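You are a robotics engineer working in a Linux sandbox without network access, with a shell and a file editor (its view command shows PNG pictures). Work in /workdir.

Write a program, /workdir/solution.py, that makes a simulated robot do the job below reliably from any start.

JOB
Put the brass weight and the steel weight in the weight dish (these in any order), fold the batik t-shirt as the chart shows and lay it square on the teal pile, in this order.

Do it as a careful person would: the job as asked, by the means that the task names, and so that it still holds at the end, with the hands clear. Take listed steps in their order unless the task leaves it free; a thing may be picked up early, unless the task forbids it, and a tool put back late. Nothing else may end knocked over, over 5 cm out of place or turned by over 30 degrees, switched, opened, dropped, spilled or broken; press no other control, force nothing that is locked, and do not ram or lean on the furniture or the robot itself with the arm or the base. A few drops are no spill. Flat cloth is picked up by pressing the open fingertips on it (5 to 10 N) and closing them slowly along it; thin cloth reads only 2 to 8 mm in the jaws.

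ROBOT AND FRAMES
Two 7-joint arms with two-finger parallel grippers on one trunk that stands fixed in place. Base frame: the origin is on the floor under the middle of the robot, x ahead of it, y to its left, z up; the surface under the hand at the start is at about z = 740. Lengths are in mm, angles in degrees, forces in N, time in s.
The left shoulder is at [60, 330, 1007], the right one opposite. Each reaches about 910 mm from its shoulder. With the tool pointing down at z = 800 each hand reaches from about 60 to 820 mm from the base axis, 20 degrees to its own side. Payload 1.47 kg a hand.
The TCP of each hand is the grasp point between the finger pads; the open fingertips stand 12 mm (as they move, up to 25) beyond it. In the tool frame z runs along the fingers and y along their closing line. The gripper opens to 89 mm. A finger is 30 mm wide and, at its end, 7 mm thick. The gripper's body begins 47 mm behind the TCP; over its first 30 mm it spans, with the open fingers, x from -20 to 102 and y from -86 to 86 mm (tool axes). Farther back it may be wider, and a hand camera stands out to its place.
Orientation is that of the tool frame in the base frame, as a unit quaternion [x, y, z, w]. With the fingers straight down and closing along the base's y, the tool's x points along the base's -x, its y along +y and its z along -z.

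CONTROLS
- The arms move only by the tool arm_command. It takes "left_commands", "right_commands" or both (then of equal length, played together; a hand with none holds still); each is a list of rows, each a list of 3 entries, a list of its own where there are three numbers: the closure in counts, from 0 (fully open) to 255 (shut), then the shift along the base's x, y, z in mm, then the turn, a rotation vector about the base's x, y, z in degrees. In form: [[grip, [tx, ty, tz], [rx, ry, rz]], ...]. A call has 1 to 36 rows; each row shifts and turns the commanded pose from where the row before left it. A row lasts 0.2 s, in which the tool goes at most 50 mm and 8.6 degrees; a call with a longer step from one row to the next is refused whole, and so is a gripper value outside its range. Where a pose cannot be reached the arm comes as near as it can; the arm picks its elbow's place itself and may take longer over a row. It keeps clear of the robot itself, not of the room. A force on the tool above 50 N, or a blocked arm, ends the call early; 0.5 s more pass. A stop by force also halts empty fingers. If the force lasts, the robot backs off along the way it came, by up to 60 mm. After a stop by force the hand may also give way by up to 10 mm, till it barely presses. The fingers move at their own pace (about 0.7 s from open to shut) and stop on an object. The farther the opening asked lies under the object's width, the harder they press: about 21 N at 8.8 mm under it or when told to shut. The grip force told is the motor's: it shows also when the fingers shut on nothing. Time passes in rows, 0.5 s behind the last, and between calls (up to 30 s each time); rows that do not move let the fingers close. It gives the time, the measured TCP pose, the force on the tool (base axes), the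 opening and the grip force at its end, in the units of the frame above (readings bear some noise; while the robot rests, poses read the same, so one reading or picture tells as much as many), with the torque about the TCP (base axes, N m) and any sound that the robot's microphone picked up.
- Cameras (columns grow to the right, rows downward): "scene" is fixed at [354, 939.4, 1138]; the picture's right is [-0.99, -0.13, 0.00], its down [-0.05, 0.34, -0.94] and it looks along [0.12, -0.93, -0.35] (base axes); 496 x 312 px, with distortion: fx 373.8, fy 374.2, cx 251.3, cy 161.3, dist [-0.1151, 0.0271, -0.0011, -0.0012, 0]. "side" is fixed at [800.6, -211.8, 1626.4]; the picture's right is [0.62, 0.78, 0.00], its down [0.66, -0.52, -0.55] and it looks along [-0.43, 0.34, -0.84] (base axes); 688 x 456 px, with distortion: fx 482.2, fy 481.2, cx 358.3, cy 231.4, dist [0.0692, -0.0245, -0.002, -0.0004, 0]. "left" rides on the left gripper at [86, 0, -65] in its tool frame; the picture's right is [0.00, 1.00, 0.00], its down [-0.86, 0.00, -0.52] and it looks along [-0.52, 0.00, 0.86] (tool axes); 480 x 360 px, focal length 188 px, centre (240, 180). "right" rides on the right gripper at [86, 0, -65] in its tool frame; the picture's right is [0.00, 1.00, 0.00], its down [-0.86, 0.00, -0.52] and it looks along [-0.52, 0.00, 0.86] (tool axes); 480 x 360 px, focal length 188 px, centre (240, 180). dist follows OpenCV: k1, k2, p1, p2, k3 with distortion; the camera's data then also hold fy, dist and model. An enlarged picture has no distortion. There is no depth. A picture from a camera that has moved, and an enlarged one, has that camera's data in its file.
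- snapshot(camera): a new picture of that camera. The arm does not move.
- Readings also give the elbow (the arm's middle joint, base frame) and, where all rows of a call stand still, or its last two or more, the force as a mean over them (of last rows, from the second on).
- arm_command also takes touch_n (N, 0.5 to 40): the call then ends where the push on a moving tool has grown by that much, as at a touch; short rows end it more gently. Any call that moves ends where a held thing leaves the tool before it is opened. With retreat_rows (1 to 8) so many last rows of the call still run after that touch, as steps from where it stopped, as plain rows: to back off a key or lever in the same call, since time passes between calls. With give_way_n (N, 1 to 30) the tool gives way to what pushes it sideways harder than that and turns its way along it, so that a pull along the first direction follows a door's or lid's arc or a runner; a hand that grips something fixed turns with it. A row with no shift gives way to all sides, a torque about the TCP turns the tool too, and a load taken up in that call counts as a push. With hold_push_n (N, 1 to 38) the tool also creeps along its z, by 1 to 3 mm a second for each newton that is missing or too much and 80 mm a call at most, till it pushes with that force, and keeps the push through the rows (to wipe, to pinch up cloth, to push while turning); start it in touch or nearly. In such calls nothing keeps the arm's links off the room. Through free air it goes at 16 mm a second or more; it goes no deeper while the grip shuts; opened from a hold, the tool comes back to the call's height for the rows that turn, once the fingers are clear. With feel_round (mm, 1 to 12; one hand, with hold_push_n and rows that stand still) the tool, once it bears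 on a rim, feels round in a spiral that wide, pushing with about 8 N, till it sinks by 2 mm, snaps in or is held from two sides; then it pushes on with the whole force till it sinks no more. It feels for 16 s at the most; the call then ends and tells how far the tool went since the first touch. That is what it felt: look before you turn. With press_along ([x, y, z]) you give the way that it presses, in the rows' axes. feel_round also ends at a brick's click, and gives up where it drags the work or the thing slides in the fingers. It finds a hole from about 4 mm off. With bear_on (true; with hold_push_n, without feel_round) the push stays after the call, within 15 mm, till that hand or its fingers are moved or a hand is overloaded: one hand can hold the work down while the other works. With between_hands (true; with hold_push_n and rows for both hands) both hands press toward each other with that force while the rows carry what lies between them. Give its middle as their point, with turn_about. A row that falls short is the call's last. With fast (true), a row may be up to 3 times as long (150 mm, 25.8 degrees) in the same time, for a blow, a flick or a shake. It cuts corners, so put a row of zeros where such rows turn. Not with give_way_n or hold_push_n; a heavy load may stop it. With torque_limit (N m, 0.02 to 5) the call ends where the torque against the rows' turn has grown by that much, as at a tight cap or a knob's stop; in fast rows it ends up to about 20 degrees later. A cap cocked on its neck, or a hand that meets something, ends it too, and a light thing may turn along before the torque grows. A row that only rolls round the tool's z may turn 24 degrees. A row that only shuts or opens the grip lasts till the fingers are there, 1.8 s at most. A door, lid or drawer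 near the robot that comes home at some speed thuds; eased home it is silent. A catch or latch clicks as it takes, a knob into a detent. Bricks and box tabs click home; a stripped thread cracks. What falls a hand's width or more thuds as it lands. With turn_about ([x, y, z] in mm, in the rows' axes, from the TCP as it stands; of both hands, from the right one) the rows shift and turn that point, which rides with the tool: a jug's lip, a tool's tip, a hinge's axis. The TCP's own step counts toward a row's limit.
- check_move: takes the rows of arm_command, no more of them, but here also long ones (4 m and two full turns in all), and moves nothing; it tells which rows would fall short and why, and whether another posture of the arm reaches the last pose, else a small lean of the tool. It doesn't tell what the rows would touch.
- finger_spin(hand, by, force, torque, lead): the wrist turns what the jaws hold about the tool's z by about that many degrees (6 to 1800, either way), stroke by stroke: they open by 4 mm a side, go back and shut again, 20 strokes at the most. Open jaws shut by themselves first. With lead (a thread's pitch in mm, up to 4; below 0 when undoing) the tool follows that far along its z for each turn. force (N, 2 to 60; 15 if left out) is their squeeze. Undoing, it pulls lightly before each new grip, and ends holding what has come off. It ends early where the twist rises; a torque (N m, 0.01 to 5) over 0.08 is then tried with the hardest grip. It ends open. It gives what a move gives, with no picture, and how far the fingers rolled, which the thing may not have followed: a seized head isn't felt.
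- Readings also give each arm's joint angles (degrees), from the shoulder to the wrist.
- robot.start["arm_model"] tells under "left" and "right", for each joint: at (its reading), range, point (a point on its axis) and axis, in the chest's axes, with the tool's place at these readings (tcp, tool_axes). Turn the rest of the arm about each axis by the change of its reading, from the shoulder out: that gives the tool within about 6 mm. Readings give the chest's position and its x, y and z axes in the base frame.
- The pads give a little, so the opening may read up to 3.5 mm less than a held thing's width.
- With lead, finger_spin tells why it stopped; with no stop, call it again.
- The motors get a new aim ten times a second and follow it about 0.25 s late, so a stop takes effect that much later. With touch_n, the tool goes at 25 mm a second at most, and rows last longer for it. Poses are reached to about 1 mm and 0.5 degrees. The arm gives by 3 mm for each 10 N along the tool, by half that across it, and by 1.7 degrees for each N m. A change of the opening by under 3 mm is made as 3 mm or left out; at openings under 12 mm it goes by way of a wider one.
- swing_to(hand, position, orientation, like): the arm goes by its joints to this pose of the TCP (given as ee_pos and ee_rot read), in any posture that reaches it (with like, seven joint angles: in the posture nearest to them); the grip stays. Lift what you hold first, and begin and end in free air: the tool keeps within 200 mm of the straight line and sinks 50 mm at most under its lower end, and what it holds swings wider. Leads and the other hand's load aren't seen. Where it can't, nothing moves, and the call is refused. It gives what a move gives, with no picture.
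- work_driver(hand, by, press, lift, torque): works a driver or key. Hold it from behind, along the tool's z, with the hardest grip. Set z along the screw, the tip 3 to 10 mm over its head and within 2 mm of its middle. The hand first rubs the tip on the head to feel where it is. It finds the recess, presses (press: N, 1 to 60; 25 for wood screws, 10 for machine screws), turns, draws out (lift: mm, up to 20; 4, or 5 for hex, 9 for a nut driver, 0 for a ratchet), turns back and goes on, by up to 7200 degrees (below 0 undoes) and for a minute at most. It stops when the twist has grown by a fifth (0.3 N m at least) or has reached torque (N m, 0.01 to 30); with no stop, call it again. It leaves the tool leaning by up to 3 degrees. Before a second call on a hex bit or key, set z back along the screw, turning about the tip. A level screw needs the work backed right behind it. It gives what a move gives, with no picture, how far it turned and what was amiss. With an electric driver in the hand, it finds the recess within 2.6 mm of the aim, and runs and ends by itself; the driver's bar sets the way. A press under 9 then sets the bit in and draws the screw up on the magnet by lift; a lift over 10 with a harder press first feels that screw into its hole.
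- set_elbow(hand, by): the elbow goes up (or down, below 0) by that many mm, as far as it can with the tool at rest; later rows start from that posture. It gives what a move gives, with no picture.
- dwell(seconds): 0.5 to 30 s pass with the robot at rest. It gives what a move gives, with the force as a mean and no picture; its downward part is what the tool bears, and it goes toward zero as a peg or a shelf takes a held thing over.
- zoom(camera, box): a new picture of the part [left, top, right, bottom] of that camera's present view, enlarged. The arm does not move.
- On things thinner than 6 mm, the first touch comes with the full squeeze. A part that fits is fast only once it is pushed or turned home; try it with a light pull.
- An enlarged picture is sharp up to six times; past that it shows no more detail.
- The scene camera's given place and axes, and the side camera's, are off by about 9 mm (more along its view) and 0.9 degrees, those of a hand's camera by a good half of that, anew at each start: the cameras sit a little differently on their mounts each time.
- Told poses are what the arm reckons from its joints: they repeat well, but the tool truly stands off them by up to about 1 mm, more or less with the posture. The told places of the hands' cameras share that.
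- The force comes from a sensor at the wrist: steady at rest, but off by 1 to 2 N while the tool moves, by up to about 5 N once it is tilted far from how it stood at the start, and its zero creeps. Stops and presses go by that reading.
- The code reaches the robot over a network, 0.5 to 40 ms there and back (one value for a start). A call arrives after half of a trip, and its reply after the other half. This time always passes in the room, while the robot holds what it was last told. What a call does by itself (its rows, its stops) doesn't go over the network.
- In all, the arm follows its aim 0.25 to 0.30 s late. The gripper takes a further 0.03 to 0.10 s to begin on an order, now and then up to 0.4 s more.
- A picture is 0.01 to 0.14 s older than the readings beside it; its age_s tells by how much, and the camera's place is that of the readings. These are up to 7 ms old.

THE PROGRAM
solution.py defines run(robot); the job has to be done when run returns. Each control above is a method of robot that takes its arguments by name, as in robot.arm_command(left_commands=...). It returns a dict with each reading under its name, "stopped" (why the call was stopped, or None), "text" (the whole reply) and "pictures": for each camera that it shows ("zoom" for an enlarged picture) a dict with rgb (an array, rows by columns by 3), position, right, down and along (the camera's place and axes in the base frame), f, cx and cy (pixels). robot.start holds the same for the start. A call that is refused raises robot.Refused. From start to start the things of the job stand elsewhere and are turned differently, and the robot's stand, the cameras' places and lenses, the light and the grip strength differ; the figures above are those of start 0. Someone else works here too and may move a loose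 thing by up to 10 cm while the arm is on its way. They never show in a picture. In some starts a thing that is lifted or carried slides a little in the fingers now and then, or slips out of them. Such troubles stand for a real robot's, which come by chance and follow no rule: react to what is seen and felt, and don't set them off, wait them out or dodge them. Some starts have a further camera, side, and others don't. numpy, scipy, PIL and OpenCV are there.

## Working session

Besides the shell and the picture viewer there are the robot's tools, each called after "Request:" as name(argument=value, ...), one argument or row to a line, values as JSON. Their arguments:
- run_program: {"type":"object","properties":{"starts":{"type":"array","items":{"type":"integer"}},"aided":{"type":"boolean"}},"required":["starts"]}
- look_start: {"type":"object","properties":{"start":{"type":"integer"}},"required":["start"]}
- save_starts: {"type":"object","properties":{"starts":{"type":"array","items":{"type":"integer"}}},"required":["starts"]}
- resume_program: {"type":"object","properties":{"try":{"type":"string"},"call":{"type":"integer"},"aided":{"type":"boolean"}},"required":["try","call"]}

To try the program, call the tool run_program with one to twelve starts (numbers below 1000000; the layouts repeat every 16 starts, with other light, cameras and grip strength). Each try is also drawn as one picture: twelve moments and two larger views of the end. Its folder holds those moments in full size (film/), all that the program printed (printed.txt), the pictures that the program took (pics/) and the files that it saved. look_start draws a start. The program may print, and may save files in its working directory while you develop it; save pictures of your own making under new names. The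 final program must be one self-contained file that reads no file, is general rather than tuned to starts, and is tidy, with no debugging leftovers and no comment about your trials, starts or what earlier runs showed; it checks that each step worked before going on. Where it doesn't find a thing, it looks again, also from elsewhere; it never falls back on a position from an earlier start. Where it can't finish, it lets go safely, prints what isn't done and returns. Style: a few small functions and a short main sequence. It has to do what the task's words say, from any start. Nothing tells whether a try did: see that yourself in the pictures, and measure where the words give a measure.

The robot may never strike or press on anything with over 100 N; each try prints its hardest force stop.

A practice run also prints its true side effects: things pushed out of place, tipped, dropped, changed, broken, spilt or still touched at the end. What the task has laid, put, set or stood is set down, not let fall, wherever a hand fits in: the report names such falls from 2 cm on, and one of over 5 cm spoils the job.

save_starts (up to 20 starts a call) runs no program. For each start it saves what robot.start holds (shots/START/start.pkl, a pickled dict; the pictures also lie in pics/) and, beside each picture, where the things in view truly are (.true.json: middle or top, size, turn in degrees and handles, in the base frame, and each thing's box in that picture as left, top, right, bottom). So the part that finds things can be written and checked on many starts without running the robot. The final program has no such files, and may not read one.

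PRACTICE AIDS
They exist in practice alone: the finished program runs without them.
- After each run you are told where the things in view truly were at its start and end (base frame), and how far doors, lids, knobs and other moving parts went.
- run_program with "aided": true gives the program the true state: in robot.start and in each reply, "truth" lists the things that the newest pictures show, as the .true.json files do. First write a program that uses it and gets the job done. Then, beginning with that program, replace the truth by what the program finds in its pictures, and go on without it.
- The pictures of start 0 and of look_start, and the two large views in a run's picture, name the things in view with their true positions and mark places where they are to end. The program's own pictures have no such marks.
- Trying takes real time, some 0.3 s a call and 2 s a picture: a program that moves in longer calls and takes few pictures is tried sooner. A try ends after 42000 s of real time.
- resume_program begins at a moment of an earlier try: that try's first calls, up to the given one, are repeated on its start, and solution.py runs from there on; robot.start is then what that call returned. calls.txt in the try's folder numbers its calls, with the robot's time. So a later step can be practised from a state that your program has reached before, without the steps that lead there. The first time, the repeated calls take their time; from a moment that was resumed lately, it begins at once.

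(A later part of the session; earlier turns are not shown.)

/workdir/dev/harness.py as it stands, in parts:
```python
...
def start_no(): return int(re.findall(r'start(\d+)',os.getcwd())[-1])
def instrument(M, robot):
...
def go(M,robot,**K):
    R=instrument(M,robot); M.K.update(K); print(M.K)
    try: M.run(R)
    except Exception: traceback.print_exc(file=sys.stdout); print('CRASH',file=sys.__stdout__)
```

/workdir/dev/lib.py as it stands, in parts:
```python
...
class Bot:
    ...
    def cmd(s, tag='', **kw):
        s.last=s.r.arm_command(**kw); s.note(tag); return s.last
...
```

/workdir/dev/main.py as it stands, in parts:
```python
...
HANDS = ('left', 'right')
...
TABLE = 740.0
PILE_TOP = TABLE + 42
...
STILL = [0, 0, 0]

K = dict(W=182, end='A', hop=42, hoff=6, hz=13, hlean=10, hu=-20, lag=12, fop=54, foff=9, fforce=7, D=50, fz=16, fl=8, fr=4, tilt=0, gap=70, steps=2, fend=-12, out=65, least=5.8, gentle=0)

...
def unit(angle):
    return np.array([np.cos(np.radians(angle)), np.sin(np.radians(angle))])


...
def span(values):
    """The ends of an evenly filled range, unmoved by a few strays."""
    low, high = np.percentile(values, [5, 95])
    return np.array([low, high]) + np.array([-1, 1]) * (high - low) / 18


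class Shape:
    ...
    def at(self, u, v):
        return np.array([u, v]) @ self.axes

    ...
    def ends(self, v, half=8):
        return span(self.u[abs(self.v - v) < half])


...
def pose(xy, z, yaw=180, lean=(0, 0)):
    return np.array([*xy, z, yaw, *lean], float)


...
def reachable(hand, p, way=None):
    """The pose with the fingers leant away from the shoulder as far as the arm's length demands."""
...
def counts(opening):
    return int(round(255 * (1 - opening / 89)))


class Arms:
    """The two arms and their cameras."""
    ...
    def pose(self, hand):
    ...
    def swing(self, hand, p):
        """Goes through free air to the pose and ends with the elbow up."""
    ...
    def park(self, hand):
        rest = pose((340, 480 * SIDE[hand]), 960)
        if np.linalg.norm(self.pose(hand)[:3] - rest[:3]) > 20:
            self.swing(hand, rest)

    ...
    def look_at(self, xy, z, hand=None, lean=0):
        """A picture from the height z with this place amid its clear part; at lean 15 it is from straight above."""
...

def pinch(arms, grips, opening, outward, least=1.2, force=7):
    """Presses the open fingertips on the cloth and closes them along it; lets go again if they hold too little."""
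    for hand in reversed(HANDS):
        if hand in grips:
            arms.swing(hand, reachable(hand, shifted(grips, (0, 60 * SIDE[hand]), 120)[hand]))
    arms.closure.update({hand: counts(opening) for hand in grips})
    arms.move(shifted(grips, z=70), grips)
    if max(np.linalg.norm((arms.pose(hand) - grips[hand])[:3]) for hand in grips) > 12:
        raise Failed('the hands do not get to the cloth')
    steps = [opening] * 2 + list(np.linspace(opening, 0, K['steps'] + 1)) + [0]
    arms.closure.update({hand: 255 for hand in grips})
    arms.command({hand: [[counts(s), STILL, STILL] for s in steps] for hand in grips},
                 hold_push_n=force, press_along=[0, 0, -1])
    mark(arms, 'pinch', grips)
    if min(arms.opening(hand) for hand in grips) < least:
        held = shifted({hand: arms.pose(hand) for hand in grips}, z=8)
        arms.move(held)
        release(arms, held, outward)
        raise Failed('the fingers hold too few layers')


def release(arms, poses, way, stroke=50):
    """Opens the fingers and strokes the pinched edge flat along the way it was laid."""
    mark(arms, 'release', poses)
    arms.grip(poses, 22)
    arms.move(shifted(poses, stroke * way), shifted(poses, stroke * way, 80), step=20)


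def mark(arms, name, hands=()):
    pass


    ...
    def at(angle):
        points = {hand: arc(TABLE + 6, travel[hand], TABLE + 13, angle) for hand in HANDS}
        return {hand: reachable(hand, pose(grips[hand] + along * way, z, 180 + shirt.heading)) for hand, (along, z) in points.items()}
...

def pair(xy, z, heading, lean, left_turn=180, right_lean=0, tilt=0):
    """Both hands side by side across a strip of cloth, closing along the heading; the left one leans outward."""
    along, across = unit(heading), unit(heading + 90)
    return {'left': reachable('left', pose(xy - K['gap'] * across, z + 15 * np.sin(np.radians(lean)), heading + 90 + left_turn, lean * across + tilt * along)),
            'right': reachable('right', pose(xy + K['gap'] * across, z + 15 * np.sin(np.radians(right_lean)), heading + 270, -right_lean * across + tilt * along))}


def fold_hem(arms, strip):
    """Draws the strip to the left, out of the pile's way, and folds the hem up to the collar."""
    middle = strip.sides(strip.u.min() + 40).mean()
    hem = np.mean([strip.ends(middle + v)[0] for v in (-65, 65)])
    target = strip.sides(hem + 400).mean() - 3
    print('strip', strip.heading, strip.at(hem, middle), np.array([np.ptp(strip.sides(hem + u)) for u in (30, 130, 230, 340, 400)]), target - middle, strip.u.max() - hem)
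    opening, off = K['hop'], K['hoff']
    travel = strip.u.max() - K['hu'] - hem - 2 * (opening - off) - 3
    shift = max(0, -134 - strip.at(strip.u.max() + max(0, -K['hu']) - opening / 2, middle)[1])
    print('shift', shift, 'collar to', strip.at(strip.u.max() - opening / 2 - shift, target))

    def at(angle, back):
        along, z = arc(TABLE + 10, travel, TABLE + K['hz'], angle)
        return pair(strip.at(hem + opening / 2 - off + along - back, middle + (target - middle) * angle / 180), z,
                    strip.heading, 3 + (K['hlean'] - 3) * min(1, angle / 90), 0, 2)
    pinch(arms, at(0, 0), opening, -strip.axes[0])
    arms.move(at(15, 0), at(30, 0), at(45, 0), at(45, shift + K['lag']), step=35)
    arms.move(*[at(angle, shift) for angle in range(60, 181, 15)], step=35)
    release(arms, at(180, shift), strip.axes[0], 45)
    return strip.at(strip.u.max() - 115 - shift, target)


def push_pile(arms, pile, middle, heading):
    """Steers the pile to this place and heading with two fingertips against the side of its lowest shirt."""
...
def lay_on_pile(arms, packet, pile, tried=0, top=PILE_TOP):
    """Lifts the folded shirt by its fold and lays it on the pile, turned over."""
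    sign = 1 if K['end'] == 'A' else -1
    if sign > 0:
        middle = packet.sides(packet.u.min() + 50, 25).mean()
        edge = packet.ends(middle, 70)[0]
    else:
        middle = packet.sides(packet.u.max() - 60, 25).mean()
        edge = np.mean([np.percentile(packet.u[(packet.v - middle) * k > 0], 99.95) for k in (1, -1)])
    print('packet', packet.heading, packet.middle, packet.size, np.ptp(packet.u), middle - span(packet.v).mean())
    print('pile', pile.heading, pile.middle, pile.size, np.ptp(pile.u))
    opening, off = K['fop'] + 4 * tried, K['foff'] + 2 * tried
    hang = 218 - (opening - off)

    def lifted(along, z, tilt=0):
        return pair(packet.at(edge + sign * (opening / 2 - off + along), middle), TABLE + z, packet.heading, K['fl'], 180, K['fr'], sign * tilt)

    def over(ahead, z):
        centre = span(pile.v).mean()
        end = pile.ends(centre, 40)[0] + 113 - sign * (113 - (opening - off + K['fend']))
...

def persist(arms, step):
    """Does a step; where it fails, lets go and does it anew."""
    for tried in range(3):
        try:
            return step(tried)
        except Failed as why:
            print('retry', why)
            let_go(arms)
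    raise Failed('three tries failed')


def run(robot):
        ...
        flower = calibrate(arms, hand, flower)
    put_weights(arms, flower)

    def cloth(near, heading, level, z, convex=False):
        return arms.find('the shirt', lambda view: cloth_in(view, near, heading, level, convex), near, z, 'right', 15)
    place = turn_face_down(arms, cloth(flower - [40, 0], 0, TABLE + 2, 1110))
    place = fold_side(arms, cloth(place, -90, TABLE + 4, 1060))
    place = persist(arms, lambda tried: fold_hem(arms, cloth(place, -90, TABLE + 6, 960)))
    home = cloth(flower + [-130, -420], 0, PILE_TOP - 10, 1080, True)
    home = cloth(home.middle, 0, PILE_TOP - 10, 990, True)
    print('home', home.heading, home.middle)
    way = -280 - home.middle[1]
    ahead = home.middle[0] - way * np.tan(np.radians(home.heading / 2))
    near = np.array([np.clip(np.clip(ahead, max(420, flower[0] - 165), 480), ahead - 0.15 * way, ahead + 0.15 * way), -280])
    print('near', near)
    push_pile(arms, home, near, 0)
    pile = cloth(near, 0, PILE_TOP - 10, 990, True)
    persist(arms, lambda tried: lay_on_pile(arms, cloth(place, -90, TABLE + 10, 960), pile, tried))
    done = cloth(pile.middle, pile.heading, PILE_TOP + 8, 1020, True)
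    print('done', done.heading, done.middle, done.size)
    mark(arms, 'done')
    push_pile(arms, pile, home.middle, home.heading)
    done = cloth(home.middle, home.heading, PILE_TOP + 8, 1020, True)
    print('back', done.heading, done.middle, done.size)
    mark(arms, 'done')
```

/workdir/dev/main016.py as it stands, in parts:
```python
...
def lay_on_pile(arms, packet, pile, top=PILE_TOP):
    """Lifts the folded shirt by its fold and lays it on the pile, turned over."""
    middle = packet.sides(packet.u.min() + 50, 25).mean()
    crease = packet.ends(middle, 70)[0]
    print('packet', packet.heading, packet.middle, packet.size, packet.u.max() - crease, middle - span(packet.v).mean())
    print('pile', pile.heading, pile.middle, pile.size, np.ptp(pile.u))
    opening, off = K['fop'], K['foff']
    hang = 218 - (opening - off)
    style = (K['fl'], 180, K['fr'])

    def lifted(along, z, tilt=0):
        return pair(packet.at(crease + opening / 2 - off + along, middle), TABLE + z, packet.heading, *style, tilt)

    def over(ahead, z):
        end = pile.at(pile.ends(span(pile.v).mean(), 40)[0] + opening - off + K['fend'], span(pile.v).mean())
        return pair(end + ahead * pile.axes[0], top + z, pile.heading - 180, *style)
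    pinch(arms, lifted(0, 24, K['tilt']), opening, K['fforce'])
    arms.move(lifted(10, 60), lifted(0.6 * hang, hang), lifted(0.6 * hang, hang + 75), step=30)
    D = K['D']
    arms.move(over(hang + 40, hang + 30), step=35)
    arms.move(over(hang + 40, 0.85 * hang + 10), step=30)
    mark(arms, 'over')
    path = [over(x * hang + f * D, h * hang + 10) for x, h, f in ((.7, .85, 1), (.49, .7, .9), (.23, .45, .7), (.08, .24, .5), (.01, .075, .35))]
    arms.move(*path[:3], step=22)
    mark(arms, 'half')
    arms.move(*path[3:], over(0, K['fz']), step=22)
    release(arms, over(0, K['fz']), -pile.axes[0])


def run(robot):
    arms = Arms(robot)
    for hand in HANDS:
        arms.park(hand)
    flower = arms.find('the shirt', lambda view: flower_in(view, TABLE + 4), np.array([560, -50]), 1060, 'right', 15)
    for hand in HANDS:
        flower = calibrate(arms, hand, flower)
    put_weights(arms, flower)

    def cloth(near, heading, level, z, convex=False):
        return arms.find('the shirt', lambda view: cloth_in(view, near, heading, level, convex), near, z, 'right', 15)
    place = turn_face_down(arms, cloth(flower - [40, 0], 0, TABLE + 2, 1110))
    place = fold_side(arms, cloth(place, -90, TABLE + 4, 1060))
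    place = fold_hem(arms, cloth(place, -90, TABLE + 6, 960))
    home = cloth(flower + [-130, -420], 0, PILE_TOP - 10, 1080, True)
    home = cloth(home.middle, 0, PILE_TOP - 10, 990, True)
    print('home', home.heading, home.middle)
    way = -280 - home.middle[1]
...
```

```bash
cd /workdir && python - <<'E'
import re
s=open('dev/main.py').read()
s=s.replace("steps=2, fend=-12, out=65, least=5.8, gentle=0)","steps=2, fend=-12, out=65, least=1.2, slide=0, lt=180, ll=13, lr=4, pat=0, spread=0)")
s=s.replace("def pinch(arms, grips, opening, outward, least=1.2, force=7):","def pinch(arms, grips, opening, outward, least=1.2, force=7, steps=2, slide=0):")
old=s[s.index("    steps = [opening] * 2 + list(np.linspace(opening, 0, K['steps']"):s.index("    mark(arms, 'pinch', grips)")]
new='''    openings = [opening] * 2 + list(np.linspace(opening, 0 if steps == 2 else 12, steps + 1)) + [0] * (1 if steps == 2 else 2)
    shifts = np.diff(np.maximum(openings + [0], 8)) * slide / 2
    arms.closure.update({hand: 255 for hand in grips})
    arms.command({hand: [[counts(o), [*(outward * s), 0], STILL] for o, s in zip(openings, shifts)] for hand in grips},
                 hold_push_n=force, press_along=[0, 0, -1])
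'''
s=s.replace(old,new)
old=s[s.index("def pair("):s.index("def fold_hem")]
new='''def pair(xy, z, heading, lean, left_turn=180, right_lean=0, tilt=0, gap=70):
    """Both hands side by side across a strip of cloth, closing along the heading; the left one leans outward."""
    along, across = unit(heading), unit(heading + 90)
    return {'left': reachable('left', pose(xy - gap * across, z + 15 * np.sin(np.radians(lean)), heading + 90 + left_turn, lean * across + tilt * along)),
            'right': reachable('right', pose(xy + gap * across, z + 15 * np.sin(np.radians(right_lean)), heading + 270, -right_lean * across + tilt * along))}


'''
s=s.replace(old,new)
old=s[s.index("    opening, off = K['fop'] + 4 * tried"):s.index("def persist")]
new='''    opening, off = K['fop'], K['foff']
    hang = 218 - (opening - off)
    slid = K['slide'] * (opening - 8) / 2

    def lifted(along, z, tilt=0, lean=K['fl']):
        return pair(packet.at(edge + sign * (opening / 2 - off + along), middle), TABLE + z, packet.heading, lean, K['lt'], K['fr'], sign * tilt, K['gap'] + K['spread'] * (z > 40))

    def over(ahead, z):
        centre = span(pile.v).mean()
        end = pile.ends(centre, 40)[0] + 113 - sign * (113 - (opening - off + K['fend']))
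        return pair(pile.at(end + sign * ahead, centre), top + z, pile.heading - 180, K['ll'], K['lt'], K['lr'], 0, K['gap'] + K['spread'])
    pinch(arms, lifted(0, 26, K['tilt']), opening, -sign * packet.axes[0], K['least'] if tried < 2 else 1.2, K['fforce'], K['steps'], K['slide'])
    if K['end'] == 'R':
        e = 226 - (opening / 2 - off)
        arms.move(*[lifted(a, z, 0, K['ll']) for a, z in ((slid + 10, 55), (70, 95), (150, 125), (e + 30, 135), (e + 0.7 * hang, 0.72 * hang))], step=35)
        mark(arms, 'over')
        arms.move(*[lifted(a, z, 0, K['ll']) for a, z in ((e + 0.9 * hang + 5, 0.45 * hang), (e + hang + 10, 45), (e + hang + 15, 18))], step=25)
        release(arms, lifted(e + hang + 15, 18, 0, K['ll']), packet.axes[0], opening - off + 4)
        return
    arms.move(lifted(slid + 10, 60), lifted(0.6 * hang, hang), lifted(0.6 * hang, hang + 75), step=35)
    D = K['D']
    path = [over(x * hang + f * D, h * hang + 10) for x, h, f in ((.7, .85, 1), (.49, .7, .9), (.23, .45, .7), (.08, .24, .5), (.01, .075, .35))]
    arms.move(over(hang + K['out'], hang + 30), over(hang + K['out'], 0.85 * hang + 10), step=40)
    mark(arms, 'over')
    arms.move(*path[:3], step=28)
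    mark(arms, 'half')
    arms.move(*path[3:], over(0, K['fz']), step=22)
    release(arms, over(0, K['fz']), -sign * pile.axes[0], opening - off + 4)


def square_up(arms, pile, top=PILE_TOP):
    """Pats both sides of the collar end in till they are flush with the pile."""
    def sides(gap, z):
        return pair(pile.middle + 62 * pile.axes[0], top + z, pile.heading - 180, 0, 180, 0, 0, 88 + 15 + gap)
    for hand in reversed(HANDS):
        arms.swing(hand, sides(45, 110)[hand])
    arms.closure.update({hand: counts(50) for hand in HANDS})
    arms.move(sides(45, -14))
    arms.move(sides(K['pat'] - 1, -14), sides(45, -14), step=12)
    arms.move(sides(45, 110))


'''
s=s.replace(old,new)
s=s.replace("sign = 1 if K['end'] == 'A' else -1","sign = -1 if K['end'] == 'B' else 1")
s=s.replace("""    home = cloth(flower + [-130, -420], 0, PILE_TOP - 10, 1080, True)
""","""    if K['end'] == 'R':
        packet = cloth(place, -90, TABLE + 10, 960)
        lay_on_pile(arms, packet, packet)
        arms.look_at(place - [0, 230], 990, 'right', 15)
        return mark(arms, 'done')
    home = cloth(flower + [-130, -420], 0, PILE_TOP - 10, 1080, True)
""")
s=s.replace("""    mark(arms, 'done')
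    push_pile(arms, pile, home.middle, home.heading)
""","""    mark(arms, 'done')
    if K['pat']:
        square_up(arms, pile)
        done = cloth(pile.middle, pile.heading, PILE_TOP + 8, 1020, True)
        print('patted', done.heading, done.middle, done.size)
        return mark(arms, 'done')
    push_pile(arms, pile, home.middle, home.heading)
""")
open('dev/main.py','w').write(s)
E
cat > solution.py <<'E'
import sys; sys.path.insert(0,'/workdir/dev')
import harness, main as M, dry, numpy as np, traceback
V={0:dict(lt=0,gap=50,fl=8,fr=6,ll=14,lr=6),16:dict(lt=0,gap=50,fl=12,fr=8,ll=18,lr=8),32:dict(lt=0,gap=42,fl=14,fr=10,ll=20,lr=10),
   48:dict(lt=180,gap=58,fl=16,fr=8,ll=18,lr=8),64:dict(lt=180,gap=50,fl=20,fr=14,ll=22,lr=14),80:dict(lt=180,gap=54,fl=16,fr=14,ll=18,lr=14)}
def run(robot):
    R=harness.instrument(M,robot); M.K.update(V[harness.start_no()],fop=46,foff=6,slide=1,steps=8,tilt=8,pat=1,D=45); print(M.K); M.mark=lambda *a:None
    M.TABLE+=30; cmd=M.Arms.command; mv=M.Arms.move
    def command(a,rows,**o):
        o.pop('hold_push_n',None); o.pop('press_along',None); cmd(a,rows,**o)
    def move(a,*w,**o):
        mv(a,*w,**o); e={h:(a.pose(h)-w[-1][h]) for h in w[-1]}
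        if max(abs(v).max() for v in e.values())>2.5: print('   MISS',e)
    M.Arms.command=command; M.Arms.opening=lambda a,h:5; M.Arms.move=move
    a=M.Arms(R)
    for h in M.HANDS: a.park(h)
    for xs,px in ((395,420),(485,480)):
        print('CASE',xs,px)
        try:
            a.park('left'); a.swing('right',M.pose((xs-40,-20),960,180,(15,0)))
            pile=dry.box((px,-280),0,215,178)
            M.lay_on_pile(a,dry.box((xs,-20),-90,225,185),pile,0,786)
            a.park('left'); M.square_up(a,pile,815)
        except Exception: traceback.print_exc(file=sys.stdout)
E
```

```text
(no output)
```

Request:
run_program(
  starts=[0,16,32,48,64,80],
)

```text
start 0: the program ran to its end; ended at 98 s after 37 calls; force stops 0; side effects: none; picture: runs/019_start0/film.png
truly, at the start (base frame, mm): brass weight middle [390.0, 250.0, 758.0], turned -77.0 degrees; weight dish top [290.0, 350.0, 745.0], turned -90.0 degrees; steel weight middle [391.0, -211.0, 758.0], turned -109.0 degrees; batik t-shirt middle [456.0, 20.0, 742.0], its own corners (two of the hem, then the upper outer ends) [[224.0, 187.0, 742.0], [225.0, -146.0, 744.0], [571.0, -232.0, 743.0], [571.0, 273.0, 743.0]], the middle of its top edge [659.0, 20.0, 742.0], 100% lying open; weight dish middle [290.0, 350.0, 751.0], turned -90.0 degrees; folding chart middle [793.0, 91.0, 873.0], turned -94.0 degrees; folded batik t-shirt middle [345.0, -390.0, 771.0], turned -100.0 degrees; folded batik t-shirt middle [355.0, -393.0, 750.0], turned -103.0 degrees
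truly, at the end (base frame, mm): brass weight middle [390.0, 250.0, 758.0], turned -77.0 degrees; weight dish top [290.0, 350.0, 745.0], turned -90.0 degrees; steel weight middle [391.0, -211.0, 758.0], turned -109.0 degrees; batik t-shirt middle [456.0, 20.0, 742.0], its own corners (two of the hem, then the upper outer ends) [[224.0, 187.0, 742.0], [225.0, -146.0, 744.0], [571.0, -232.0, 743.0], [571.0, 273.0, 743.0]], the middle of its top edge [659.0, 20.0, 742.0], 100% lying open; folded batik t-shirt middle [345.0, -390.0, 771.0], turned -100.0 degrees; folded batik t-shirt middle [355.0, -393.0, 750.0], turned -103.0 degrees; folding chart middle [793.0, 91.0, 873.0], turned -94.0 degrees

start 16: the program ran to its end; ended at 94 s after 37 calls; force stops 0; side effects: none; picture: runs/019_start16/film.png
truly, at the start (base frame, mm): brass weight middle [390.0, 250.0, 758.0], turned -77.0 degrees; weight dish top [290.0, 350.0, 745.0], turned -90.0 degrees; steel weight middle [391.0, -211.0, 758.0], turned -109.0 degrees; batik t-shirt middle [456.0, 20.0, 742.0], its own corners (two of the hem, then the upper outer ends) [[224.0, 187.0, 742.0], [225.0, -146.0, 744.0], [571.0, -232.0, 743.0], [571.0, 273.0, 743.0]], the middle of its top edge [659.0, 20.0, 742.0], 100% lying open; weight dish middle [290.0, 350.0, 751.0], turned -90.0 degrees; folding chart middle [793.0, 91.0, 873.0], turned -94.0 degrees; folded batik t-shirt middle [345.0, -390.0, 771.0], turned -100.0 degrees; folded batik t-shirt middle [355.0, -393.0, 750.0], turned -103.0 degrees
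truly, at the end (base frame, mm): brass weight middle [390.0, 250.0, 758.0], turned -77.0 degrees; weight dish top [290.0, 350.0, 745.0], turned -90.0 degrees; steel weight middle [391.0, -211.0, 758.0], turned -109.0 degrees; batik t-shirt middle [456.0, 20.0, 742.0], its own corners (two of the hem, then the upper outer ends) [[224.0, 187.0, 742.0], [225.0, -146.0, 744.0], [571.0, -232.0, 743.0], [571.0, 273.0, 743.0]], the middle of its top edge [659.0, 20.0, 742.0], 100% lying open; folded batik t-shirt middle [345.0, -390.0, 771.0], turned -100.0 degrees; folded batik t-shirt middle [355.0, -393.0, 750.0], turned -103.0 degrees; folding chart middle [793.0, 91.0, 873.0], turned -94.0 degrees

start 32: the program ran to its end; ended at 91 s after 37 calls; force stops 0; side effects: none; picture: runs/019_start32/film.png
truly, at the start (base frame, mm): brass weight middle [390.0, 250.0, 758.0], turned -77.0 degrees; weight dish top [290.0, 350.0, 745.0], turned -90.0 degrees; steel weight middle [391.0, -211.0, 758.0], turned -109.0 degrees; batik t-shirt middle [456.0, 20.0, 742.0], its own corners (two of the hem, then the upper outer ends) [[224.0, 187.0, 742.0], [225.0, -146.0, 744.0], [571.0, -232.0, 743.0], [571.0, 273.0, 743.0]], the middle of its top edge [659.0, 20.0, 742.0], 100% lying open; weight dish middle [290.0, 350.0, 751.0], turned -90.0 degrees; folding chart middle [793.0, 91.0, 873.0], turned -94.0 degrees; folded batik t-shirt middle [345.0, -390.0, 771.0], turned -100.0 degrees; folded batik t-shirt middle [355.0, -393.0, 750.0], turned -103.0 degrees
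truly, at the end (base frame, mm): brass weight middle [390.0, 250.0, 758.0], turned -77.0 degrees; weight dish top [290.0, 350.0, 745.0], turned -90.0 degrees; steel weight middle [391.0, -211.0, 758.0], turned -109.0 degrees; batik t-shirt middle [456.0, 20.0, 742.0], its own corners (two of the hem, then the upper outer ends) [[224.0, 187.0, 742.0], [225.0, -146.0, 744.0], [571.0, -232.0, 743.0], [571.0, 273.0, 743.0]], the middle of its top edge [659.0, 20.0, 742.0], 100% lying open; folded batik t-shirt middle [345.0, -390.0, 771.0], turned -100.0 degrees; folded batik t-shirt middle [355.0, -393.0, 750.0], turned -103.0 degrees; folding chart middle [793.0, 91.0, 873.0], turned -94.0 degrees

start 48: the program ran to its end; ended at 88 s after 37 calls; force stops 0; side effects: none; picture: runs/019_start48/film.png
truly, at the start (base frame, mm): brass weight middle [390.0, 250.0, 758.0], turned -77.0 degrees; weight dish top [290.0, 350.0, 745.0], turned -90.0 degrees; steel weight middle [391.0, -211.0, 758.0], turned -109.0 degrees; batik t-shirt middle [456.0, 20.0, 742.0], its own corners (two of the hem, then the upper outer ends) [[224.0, 187.0, 742.0], [225.0, -146.0, 744.0], [571.0, -232.0, 743.0], [571.0, 273.0, 743.0]], the middle of its top edge [659.0, 20.0, 742.0], 100% lying open; weight dish middle [290.0, 350.0, 751.0], turned -90.0 degrees; folded batik t-shirt middle [345.0, -390.0, 771.0], turned -100.0 degrees; folded batik t-shirt middle [355.0, -393.0, 750.0], turned -103.0 degrees; folding chart middle [793.0, 91.0, 873.0], turned -94.0 degrees
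truly, at the end (base frame, mm): brass weight middle [390.0, 250.0, 758.0], turned -77.0 degrees; weight dish top [290.0, 350.0, 745.0], turned -90.0 degrees; steel weight middle [391.0, -211.0, 758.0], turned -109.0 degrees; batik t-shirt middle [456.0, 20.0, 742.0], its own corners (two of the hem, then the upper outer ends) [[224.0, 187.0, 742.0], [225.0, -146.0, 744.0], [571.0, -232.0, 743.0], [571.0, 273.0, 743.0]], the middle of its top edge [659.0, 20.0, 742.0], 100% lying open; folded batik t-shirt middle [345.0, -390.0, 771.0], turned -100.0 degrees; folded batik t-shirt middle [355.0, -393.0, 750.0], turned -103.0 degrees; folding chart middle [793.0, 91.0, 873.0], turned -94.0 degrees

start 64: the program ran to its end; ended at 88 s after 37 calls; force stops 0; side effects: none; picture: runs/019_start64/film.png
truly, at the start (base frame, mm): brass weight middle [390.0, 250.0, 758.0], turned -77.0 degrees; weight dish top [290.0, 350.0, 745.0], turned -90.0 degrees; steel weight middle [391.0, -211.0, 758.0], turned -109.0 degrees; batik t-shirt middle [456.0, 20.0, 742.0], its own corners (two of the hem, then the upper outer ends) [[224.0, 186.0, 742.0], [225.0, -146.0, 744.0], [571.0, -232.0, 743.0], [571.0, 272.0, 743.0]], the middle of its top edge [659.0, 20.0, 742.0], 100% lying open; weight dish middle [290.0, 350.0, 751.0], turned -90.0 degrees; folded batik t-shirt middle [345.0, -390.0, 771.0], turned -100.0 degrees; folded batik t-shirt middle [355.0, -393.0, 750.0], turned -103.0 degrees
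truly, at the end (base frame, mm): brass weight middle [390.0, 250.0, 758.0], turned -77.0 degrees; weight dish top [290.0, 350.0, 745.0], turned -90.0 degrees; steel weight middle [391.0, -211.0, 758.0], turned -109.0 degrees; batik t-shirt middle [456.0, 20.0, 742.0], its own corners (two of the hem, then the upper outer ends) [[224.0, 186.0, 742.0], [225.0, -146.0, 744.0], [571.0, -232.0, 743.0], [571.0, 272.0, 743.0]], the middle of its top edge [659.0, 20.0, 742.0], 100% lying open; folded batik t-shirt middle [345.0, -390.0, 771.0], turned -100.0 degrees; folded batik t-shirt middle [355.0, -393.0, 750.0], turned -103.0 degrees; folding chart middle [793.0, 91.0, 873.0], turned -94.0 degrees

start 80: the program ran to its end; ended at 84 s after 37 calls; force stops 0; side effects: none; picture: runs/019_start80/film.png
truly, at the start (base frame, mm): brass weight middle [390.0, 250.0, 758.0], turned -77.0 degrees; weight dish top [290.0, 350.0, 745.0], turned -90.0 degrees; steel weight middle [391.0, -211.0, 758.0], turned -109.0 degrees; batik t-shirt middle [456.0, 20.0, 742.0], its own corners (two of the hem, then the upper outer ends) [[224.0, 187.0, 742.0], [225.0, -146.0, 744.0], [571.0, -232.0, 743.0], [571.0, 273.0, 743.0]], the middle of its top edge [659.0, 20.0, 742.0], 100% lying open; weight dish middle [290.0, 350.0, 751.0], turned -90.0 degrees; folding chart middle [793.0, 91.0, 873.0], turned -94.0 degrees; folded batik t-shirt middle [345.0, -390.0, 771.0], turned -100.0 degrees; folded batik t-shirt middle [355.0, -393.0, 750.0], turned -103.0 degrees
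truly, at the end (base frame, mm): brass weight middle [390.0, 250.0, 758.0], turned -77.0 degrees; weight dish top [290.0, 350.0, 745.0], turned -90.0 degrees; steel weight middle [391.0, -211.0, 758.0], turned -109.0 degrees; batik t-shirt middle [456.0, 20.0, 742.0], its own corners (two of the hem, then the upper outer ends) [[224.0, 187.0, 742.0], [225.0, -146.0, 744.0], [571.0, -232.0, 743.0], [571.0, 273.0, 743.0]], the middle of its top edge [659.0, 20.0, 742.0], 100% lying open; folded batik t-shirt middle [345.0, -390.0, 771.0], turned -100.0 degrees; folded batik t-shirt middle [355.0, -393.0, 750.0], turned -103.0 degrees; folding chart middle [793.0, 91.0, 873.0], turned -94.0 degrees
```

```bash
cd /workdir; for k in 0 16 32 48 64 80; do echo == $k; grep -B1 -E "MISS|CASE|refused|Error|Failed" runs/019_start$k/log.txt | grep -v "^--" | sed 's/Fz[^ ]* o=[^ ]*//g; s/real=[0-9]*//; s/array//g' | cut -c1-250 | head -22; done
```

```text
== 0
[park] t=8   | l [340.3 480.  959.6 179.8   0.    0.1]  | r [ 339.7 -480.2  959.7  179.8    0.3    0.1] 
CASE 395 420
[lay_on_pile] t=26   | l [ 530.  -188.2 1003.9  -71.     7.9  -17.9]  | r [ 561.  -284.  1000.   103.8   -0.9    5. ]  SHORT left  row 11 (row 11: joint 7 at its end (1 is at the shoulder); short by 18.0 mm and 5.0 degrees)
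   MISS {'left': ([-52.1,  41.8,  53. ,  19. ,   1.7,   2.7]), 'right': ([-21.1,  46. ,  51.1,  13.8,  -0.9,  -1. ])}
[lay_on_pile] t=28   | l [ 529.6 -191.  1000.3  -72.     7.7  -17.8]  | r [ 548.2 -294.4  987.7  100.    -0.7    5.2]  SHORT left  row 1 (row 1: joint 7 at its end (1 is at the shoulder); short by 13.0 mm and 4.0 degrees)
   MISS {'left': ([118. ,  39. , 120.6,  18. ,   7.7,  -3.8]), 'right': ([136.6,  35.6, 110. ,  10. ,  -0.7,  -0.8])}
[square_up] t=49   | l [ 482.3 -131.4  924.4   89.6    0.     0.2]  | r [ 482.  -427.8  925.    89.8   -0.    -0.2] 
CASE 485 480
[lay_on_pile] t=72   | l [ 588.2 -179.7 1005.7  -67.3   14.   -22. ]  | r [ 617.9 -261.  1002.7  110.9   -1.4    4.6]  SHORT left  row 10 (row 10: joint 7 at its end (1 is at the shoulder); short by 7.0 mm and 2.0 degrees)
   MISS {'left': ([-53.9,  50.3,  54.8,  22.7,   0.3,   5.2]), 'right': ([-24.2,  69. ,  53.8,  20.9,  -1.4,  -1.4])}
[lay_on_pile] t=73   | l [ 587.5 -180.6 1004.8  -67.3   13.8  -22. ]  | r [ 605.9 -278.1  989.4  105.4   -0.8    4.8]  SHORT left  row 1 (row 1: joint 7 at its end (1 is at the shoulder); short by 18.0 mm and 5.0 degrees)
   MISS {'left': ([116. ,  49.4, 125.1,  22.7,  13.8,  -8. ]), 'right': ([134.4,  51.9, 111.7,  15.4,  -0.8,  -1.2])}
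[lay_on_pile] t=74   | l [ 574.8 -183.4  988.8  -69.3   12.8  -20.8]  | r [ 574.7 -287.4  962.   102.7   -0.8    5.3]  SHORT left  row 2 (row 2: joint 7 at its end (1 is at the shoulder); short by 19.0 mm and 2.0 degrees)
   MISS {'left': ([175.7,  46.6, 183.2,  20.7,  12.8,  -6.8]), 'right': ([175.6,  42.6, 158.4,  12.7,  -0.8,  -0.7])}
== 16
[park] t=7   | l [339.7 479.8 960.1 180.    0.1  -0.2]  | r [ 339.6 -480.1  960.1  180.     0.2    0. ] 
CASE 395 420
[lay_on_pile] t=26   | l [ 532.1 -188.9 1004.4  -70.6    7.4  -19.2]  | r [ 560.8 -283.7 1000.8  103.8   -1.2    6.8]  SHORT left  row 11 (row 11: joint 7 at its end (1 is at the shoulder); short by 18.0 mm and 5.0 degrees)
   MISS {'left': ([-50. ,  41.1,  52.5,  19.4,   3.3,   3.2]), 'right': ([-21.3,  46.3,  51.4,  13.8,  -1.2,  -1.2])}
[lay_on_pile] t=27   | l [ 529.9 -190.4 1002.5  -71.9    7.1  -19.1]  | r [ 547.7 -294.9  988.3  100.3   -0.7    7.4]  SHORT left  row 1 (row 1: joint 7 at its end (1 is at the shoulder); short by 14.0 mm and 4.0 degrees)
   MISS {'left': ([118.4,  39.6, 121.7,  18.1,   7.1,  -1.1]), 'right': ([136.2,  35.1, 110.1,  10.3,  -0.7,  -0.6])}
[lay_on_pile] t=31   | l [ 342.  -229.3  806.5  -89.8    0.   -17.9]  | r [ 339.8 -330.5  804.1   90.1   -0.5    7.8] 
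   MISS {'left': ([ 2.9,  0.7, -0.1,  0.2,  0. ,  0.1]), 'right': ([ 0.7, -0.5,  0. ,  0.1, -0.5, -0.2])}
[square_up] t=48   | l [ 482.5 -131.9  925.5   89.8    0.3    0.2]  | r [ 482.3 -427.1  924.9   89.8    0.3   -0.3] 
CASE 485 480
[lay_on_pile] t=71   | l [ 591.  -178.3 1005.4  -66.6   13.4  -23.4]  | r [ 618.2 -260.4 1003.4  110.8   -1.8    6.1]  SHORT left  row 10 (row 10: joint 7 at its end (1 is at the shoulder); short by 7.0 mm and 2.0 degrees)
   MISS {'left': ([-51.1,  51.7,  53.5,  23.4,   1.9,   5.7]), 'right': ([-23.9,  69.6,  54. ,  20.8,  -1.8,  -1.9])}
[lay_on_pile] t=72   | l [ 589.3 -180.8 1004.4  -67.2   13.2  -23.4]  | r [ 605.2 -278.1  990.   105.5   -1.5    6.9]  SHORT left  row 1 (row 1: joint 7 at its end (1 is at the shoulder); short by 18.0 mm and 6.0 degrees)
   MISS {'left': ([117.7,  49.2, 123.7,  22.8,  13.2,  -5.4]), 'right': ([133.7,  51.9, 111.8,  15.5,  -1.5,  -1.1])}
[lay_on_pile] t=73   | l [ 560.7 -189.2  975.6  -71.3   11.   -22.5]  | r [ 558.7 -292.2  949.3  101.5   -1.     7.1]  SHORT left  row 3 (row 3: joint 7 at its end (1 is at the shoulder); short by 20.0 mm and 2.0 degrees)
   MISS {'left': ([161.6,  40.8, 168.9,  18.7,  11. ,  -4.5]), 'right': ([159.6,  37.8, 145.2,  11.5,  -1. ,  -0.9])}
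== 32
[park] t=6   | l [339.5 480.1 959.9 179.9  -0.   -0.1]  | r [ 340.1 -480.1  960.3  179.8    0.1   -0.1] 
CASE 395 420
[lay_on_pile] t=25   | l [ 532.5 -195.3 1005.7  -71.     7.4  -20.7]  | r [ 560.7 -276.5 1001.4  103.9   -1.6    8.8]  SHORT left  row 11 (row 11: joint 7 at its end (1 is at the shoulder); short by 18.0 mm and 5.0 degrees)
   MISS {'left': ([-49.6,  42.7,  53.3,  19. ,   3.4,   3.7]), 'right': ([-21.4,  45.5,  51.5,  13.9,  -1.6,  -1.2])}
[lay_on_pile] t=27   | l [ 530.8 -198.2 1001.3  -72.     7.   -20.9]  | r [ 548.  -289.3  988.1  100.3   -1.     8.9]  SHORT left  row 1 (row 1: joint 7 at its end (1 is at the shoulder); short by 13.0 mm and 4.0 degrees)
   MISS {'left': ([119.2,  39.8, 120.1,  18. ,   7. ,  -0.9]), 'right': ([136.4,  32.7, 109.4,  10.3,  -1. ,  -1.1])}
[square_up] t=46   | l [ 482.7 -132.2  926.2   89.7    0.1   -0.1]  | r [ 482.2 -427.4  925.6   90.     0.1   -0.1] 
CASE 485 480
[lay_on_pile] t=67   | l [ 589.9 -186.5 1006.3  -67.    14.1  -24.7]  | r [ 615.5 -255.  1004.   110.6   -2.2    7.8]  SHORT left  row 10 (row 10: joint 7 at its end (1 is at the shoulder); short by 7.0 mm and 2.0 degrees)
   MISS {'left': ([-52.2,  51.5,  53.9,  23. ,   2.6,   6.5]), 'right': ([-26.6,  67. ,  54. ,  20.6,  -2.2,  -2.2])}
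[lay_on_pile] t=68   | l [ 589.1 -187.9 1004.6  -67.5   13.8  -24.8]  | r [ 603.8 -271.1  990.2  105.7   -1.5    8.2]  SHORT left  row 1 (row 1: joint 7 at its end (1 is at the shoulder); short by 17.0 mm and 5.0 degrees)
   MISS {'left': ([117.5,  50.1, 123.4,  22.5,  13.8,  -4.8]), 'right': ([132.3,  50.9, 111.5,  15.7,  -1.5,  -1.8])}
[lay_on_pile] t=70   | l [ 553.8 -198.2  966.2  -72.7   10.3  -23.8]  | r [ 558.3 -285.4  949.9  101.5   -1.     8.7]  SHORT left  row 3 (row 3: joint 7 at its end (1 is at the shoulder); short by 5.0 mm and 1.0 degrees)
   MISS {'left': ([154.7,  39.8, 159.1,  17.3,  10.3,  -3.8]), 'right': ([159.2,  36.6, 145.3,  11.5,  -1. ,  -1.3])}
== 48
[park] t=8   | l [339.9 480.  960.  180.3   0.   -0.2]  | r [ 339.4 -479.8  960.1  179.8   -0.    -0.1] 
CASE 395 420
[square_up] t=45   | l [ 481.9 -132.3  924.6   89.9    0.     0. ]  | r [ 481.8 -428.3  925.7   89.8   -0.1   -0.1] 
CASE 485 480
== 64
[park] t=8   | l [340.  480.1 960.3 180.1  -0.2  -0.1]  | r [ 339.5 -480.   960.6  179.9   -0.3    0.2] 
CASE 395 420
[square_up] t=45   | l [ 482.5 -132.   924.3   90.2   -0.1    0.1]  | r [ 482.1 -428.3  925.5   89.7    0.2   -0.2] 
CASE 485 480
== 80
[park] t=8   | l [339.5 480.2 960.2 180.3  -0.    0.1]  | r [ 339.6 -480.1  960.4  179.9   -0.2    0.2] 
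CASE 395 420
[square_up] t=44   | l [ 483.2 -132.3  925.4   90.4    0.2    0. ]  | r [ 481.3 -428.2  924.4   90.     0.     0. ] 
CASE 485 480
```

```bash
cd /workdir && python - <<'E'
s=open('dev/main.py').read()
s=s.replace("""    sign = -1 if K['end'] == 'B' else 1
""","""    sign = -1 if K['end'] == 'B' else 1
    K.update(K.get('tries', [{}] * 3)[tried])
""")
open('dev/main.py','w').write(s)
E
cp dev/main.py dev/main020.py
cat > solution.py <<'E'
import sys; sys.path.insert(0,'/workdir/dev')
import harness, main020 as main
def G(gap,l,r): return dict(gap=gap,fl=l,ll=l+1,fr=r,lr=r,W=180,D=45,pat=1)
def P(op,off,slide,steps,tilt,force=7): return dict(fop=op,foff=off,slide=slide,steps=steps,tilt=tilt,fforce=force)
def H(slide): return dict(hu=-20+28*slide,fend=-12+8*slide)
def A(g,p): return {**g,**p,**H(p['slide'])}
B=dict(end='B',gap=72,fl=10,fr=6,least=5.5,out=35,fend=-6,D=35,W=182)
V={74:A(G(69,15,8),P(46,6,1,8,8)),75:A(G(56,16,10),P(46,6,1,8,8)),78:A(G(50,20,14),P(46,6,1,8,8)),
   85:A(G(56,16,10),P(54,8,0,10,6)),88:A(G(50,20,14),P(54,9,0,2,0,10)),95:A(G(56,16,10),P(50,7,.5,9,8)),102:A(G(56,16,10),P(38,6,1,6,10,10)),
   89:dict(A(G(62,14,8),P(54,8,0,10,6,10)),end='R',hu=-10),97:dict(A(G(62,14,8),P(52,6,1,9,4)),end='R'),
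   91:dict(B,hu=10,tries=[P(46,2,1,8,10),P(56,2,1,10,7,14),P(60,2,0,12,3,10)]),
   99:dict(B,hu=2,tries=[P(56,4,1,10,8,12),P(46,4,.5,8,5,12),P(60,-4,0,12,0,12)]),
   87:dict(B,hu=16,tries=[P(56,0,.5,11,4,10),P(50,0,1.3,9,12,7),P(66,-8,.5,13,4,16)])}
def run(robot):
    harness.go(main,robot,**V[harness.start_no()])
E
python -c "
import sys; sys.path.insert(0,'dev'); import solution"
```

```text
(no output)
```

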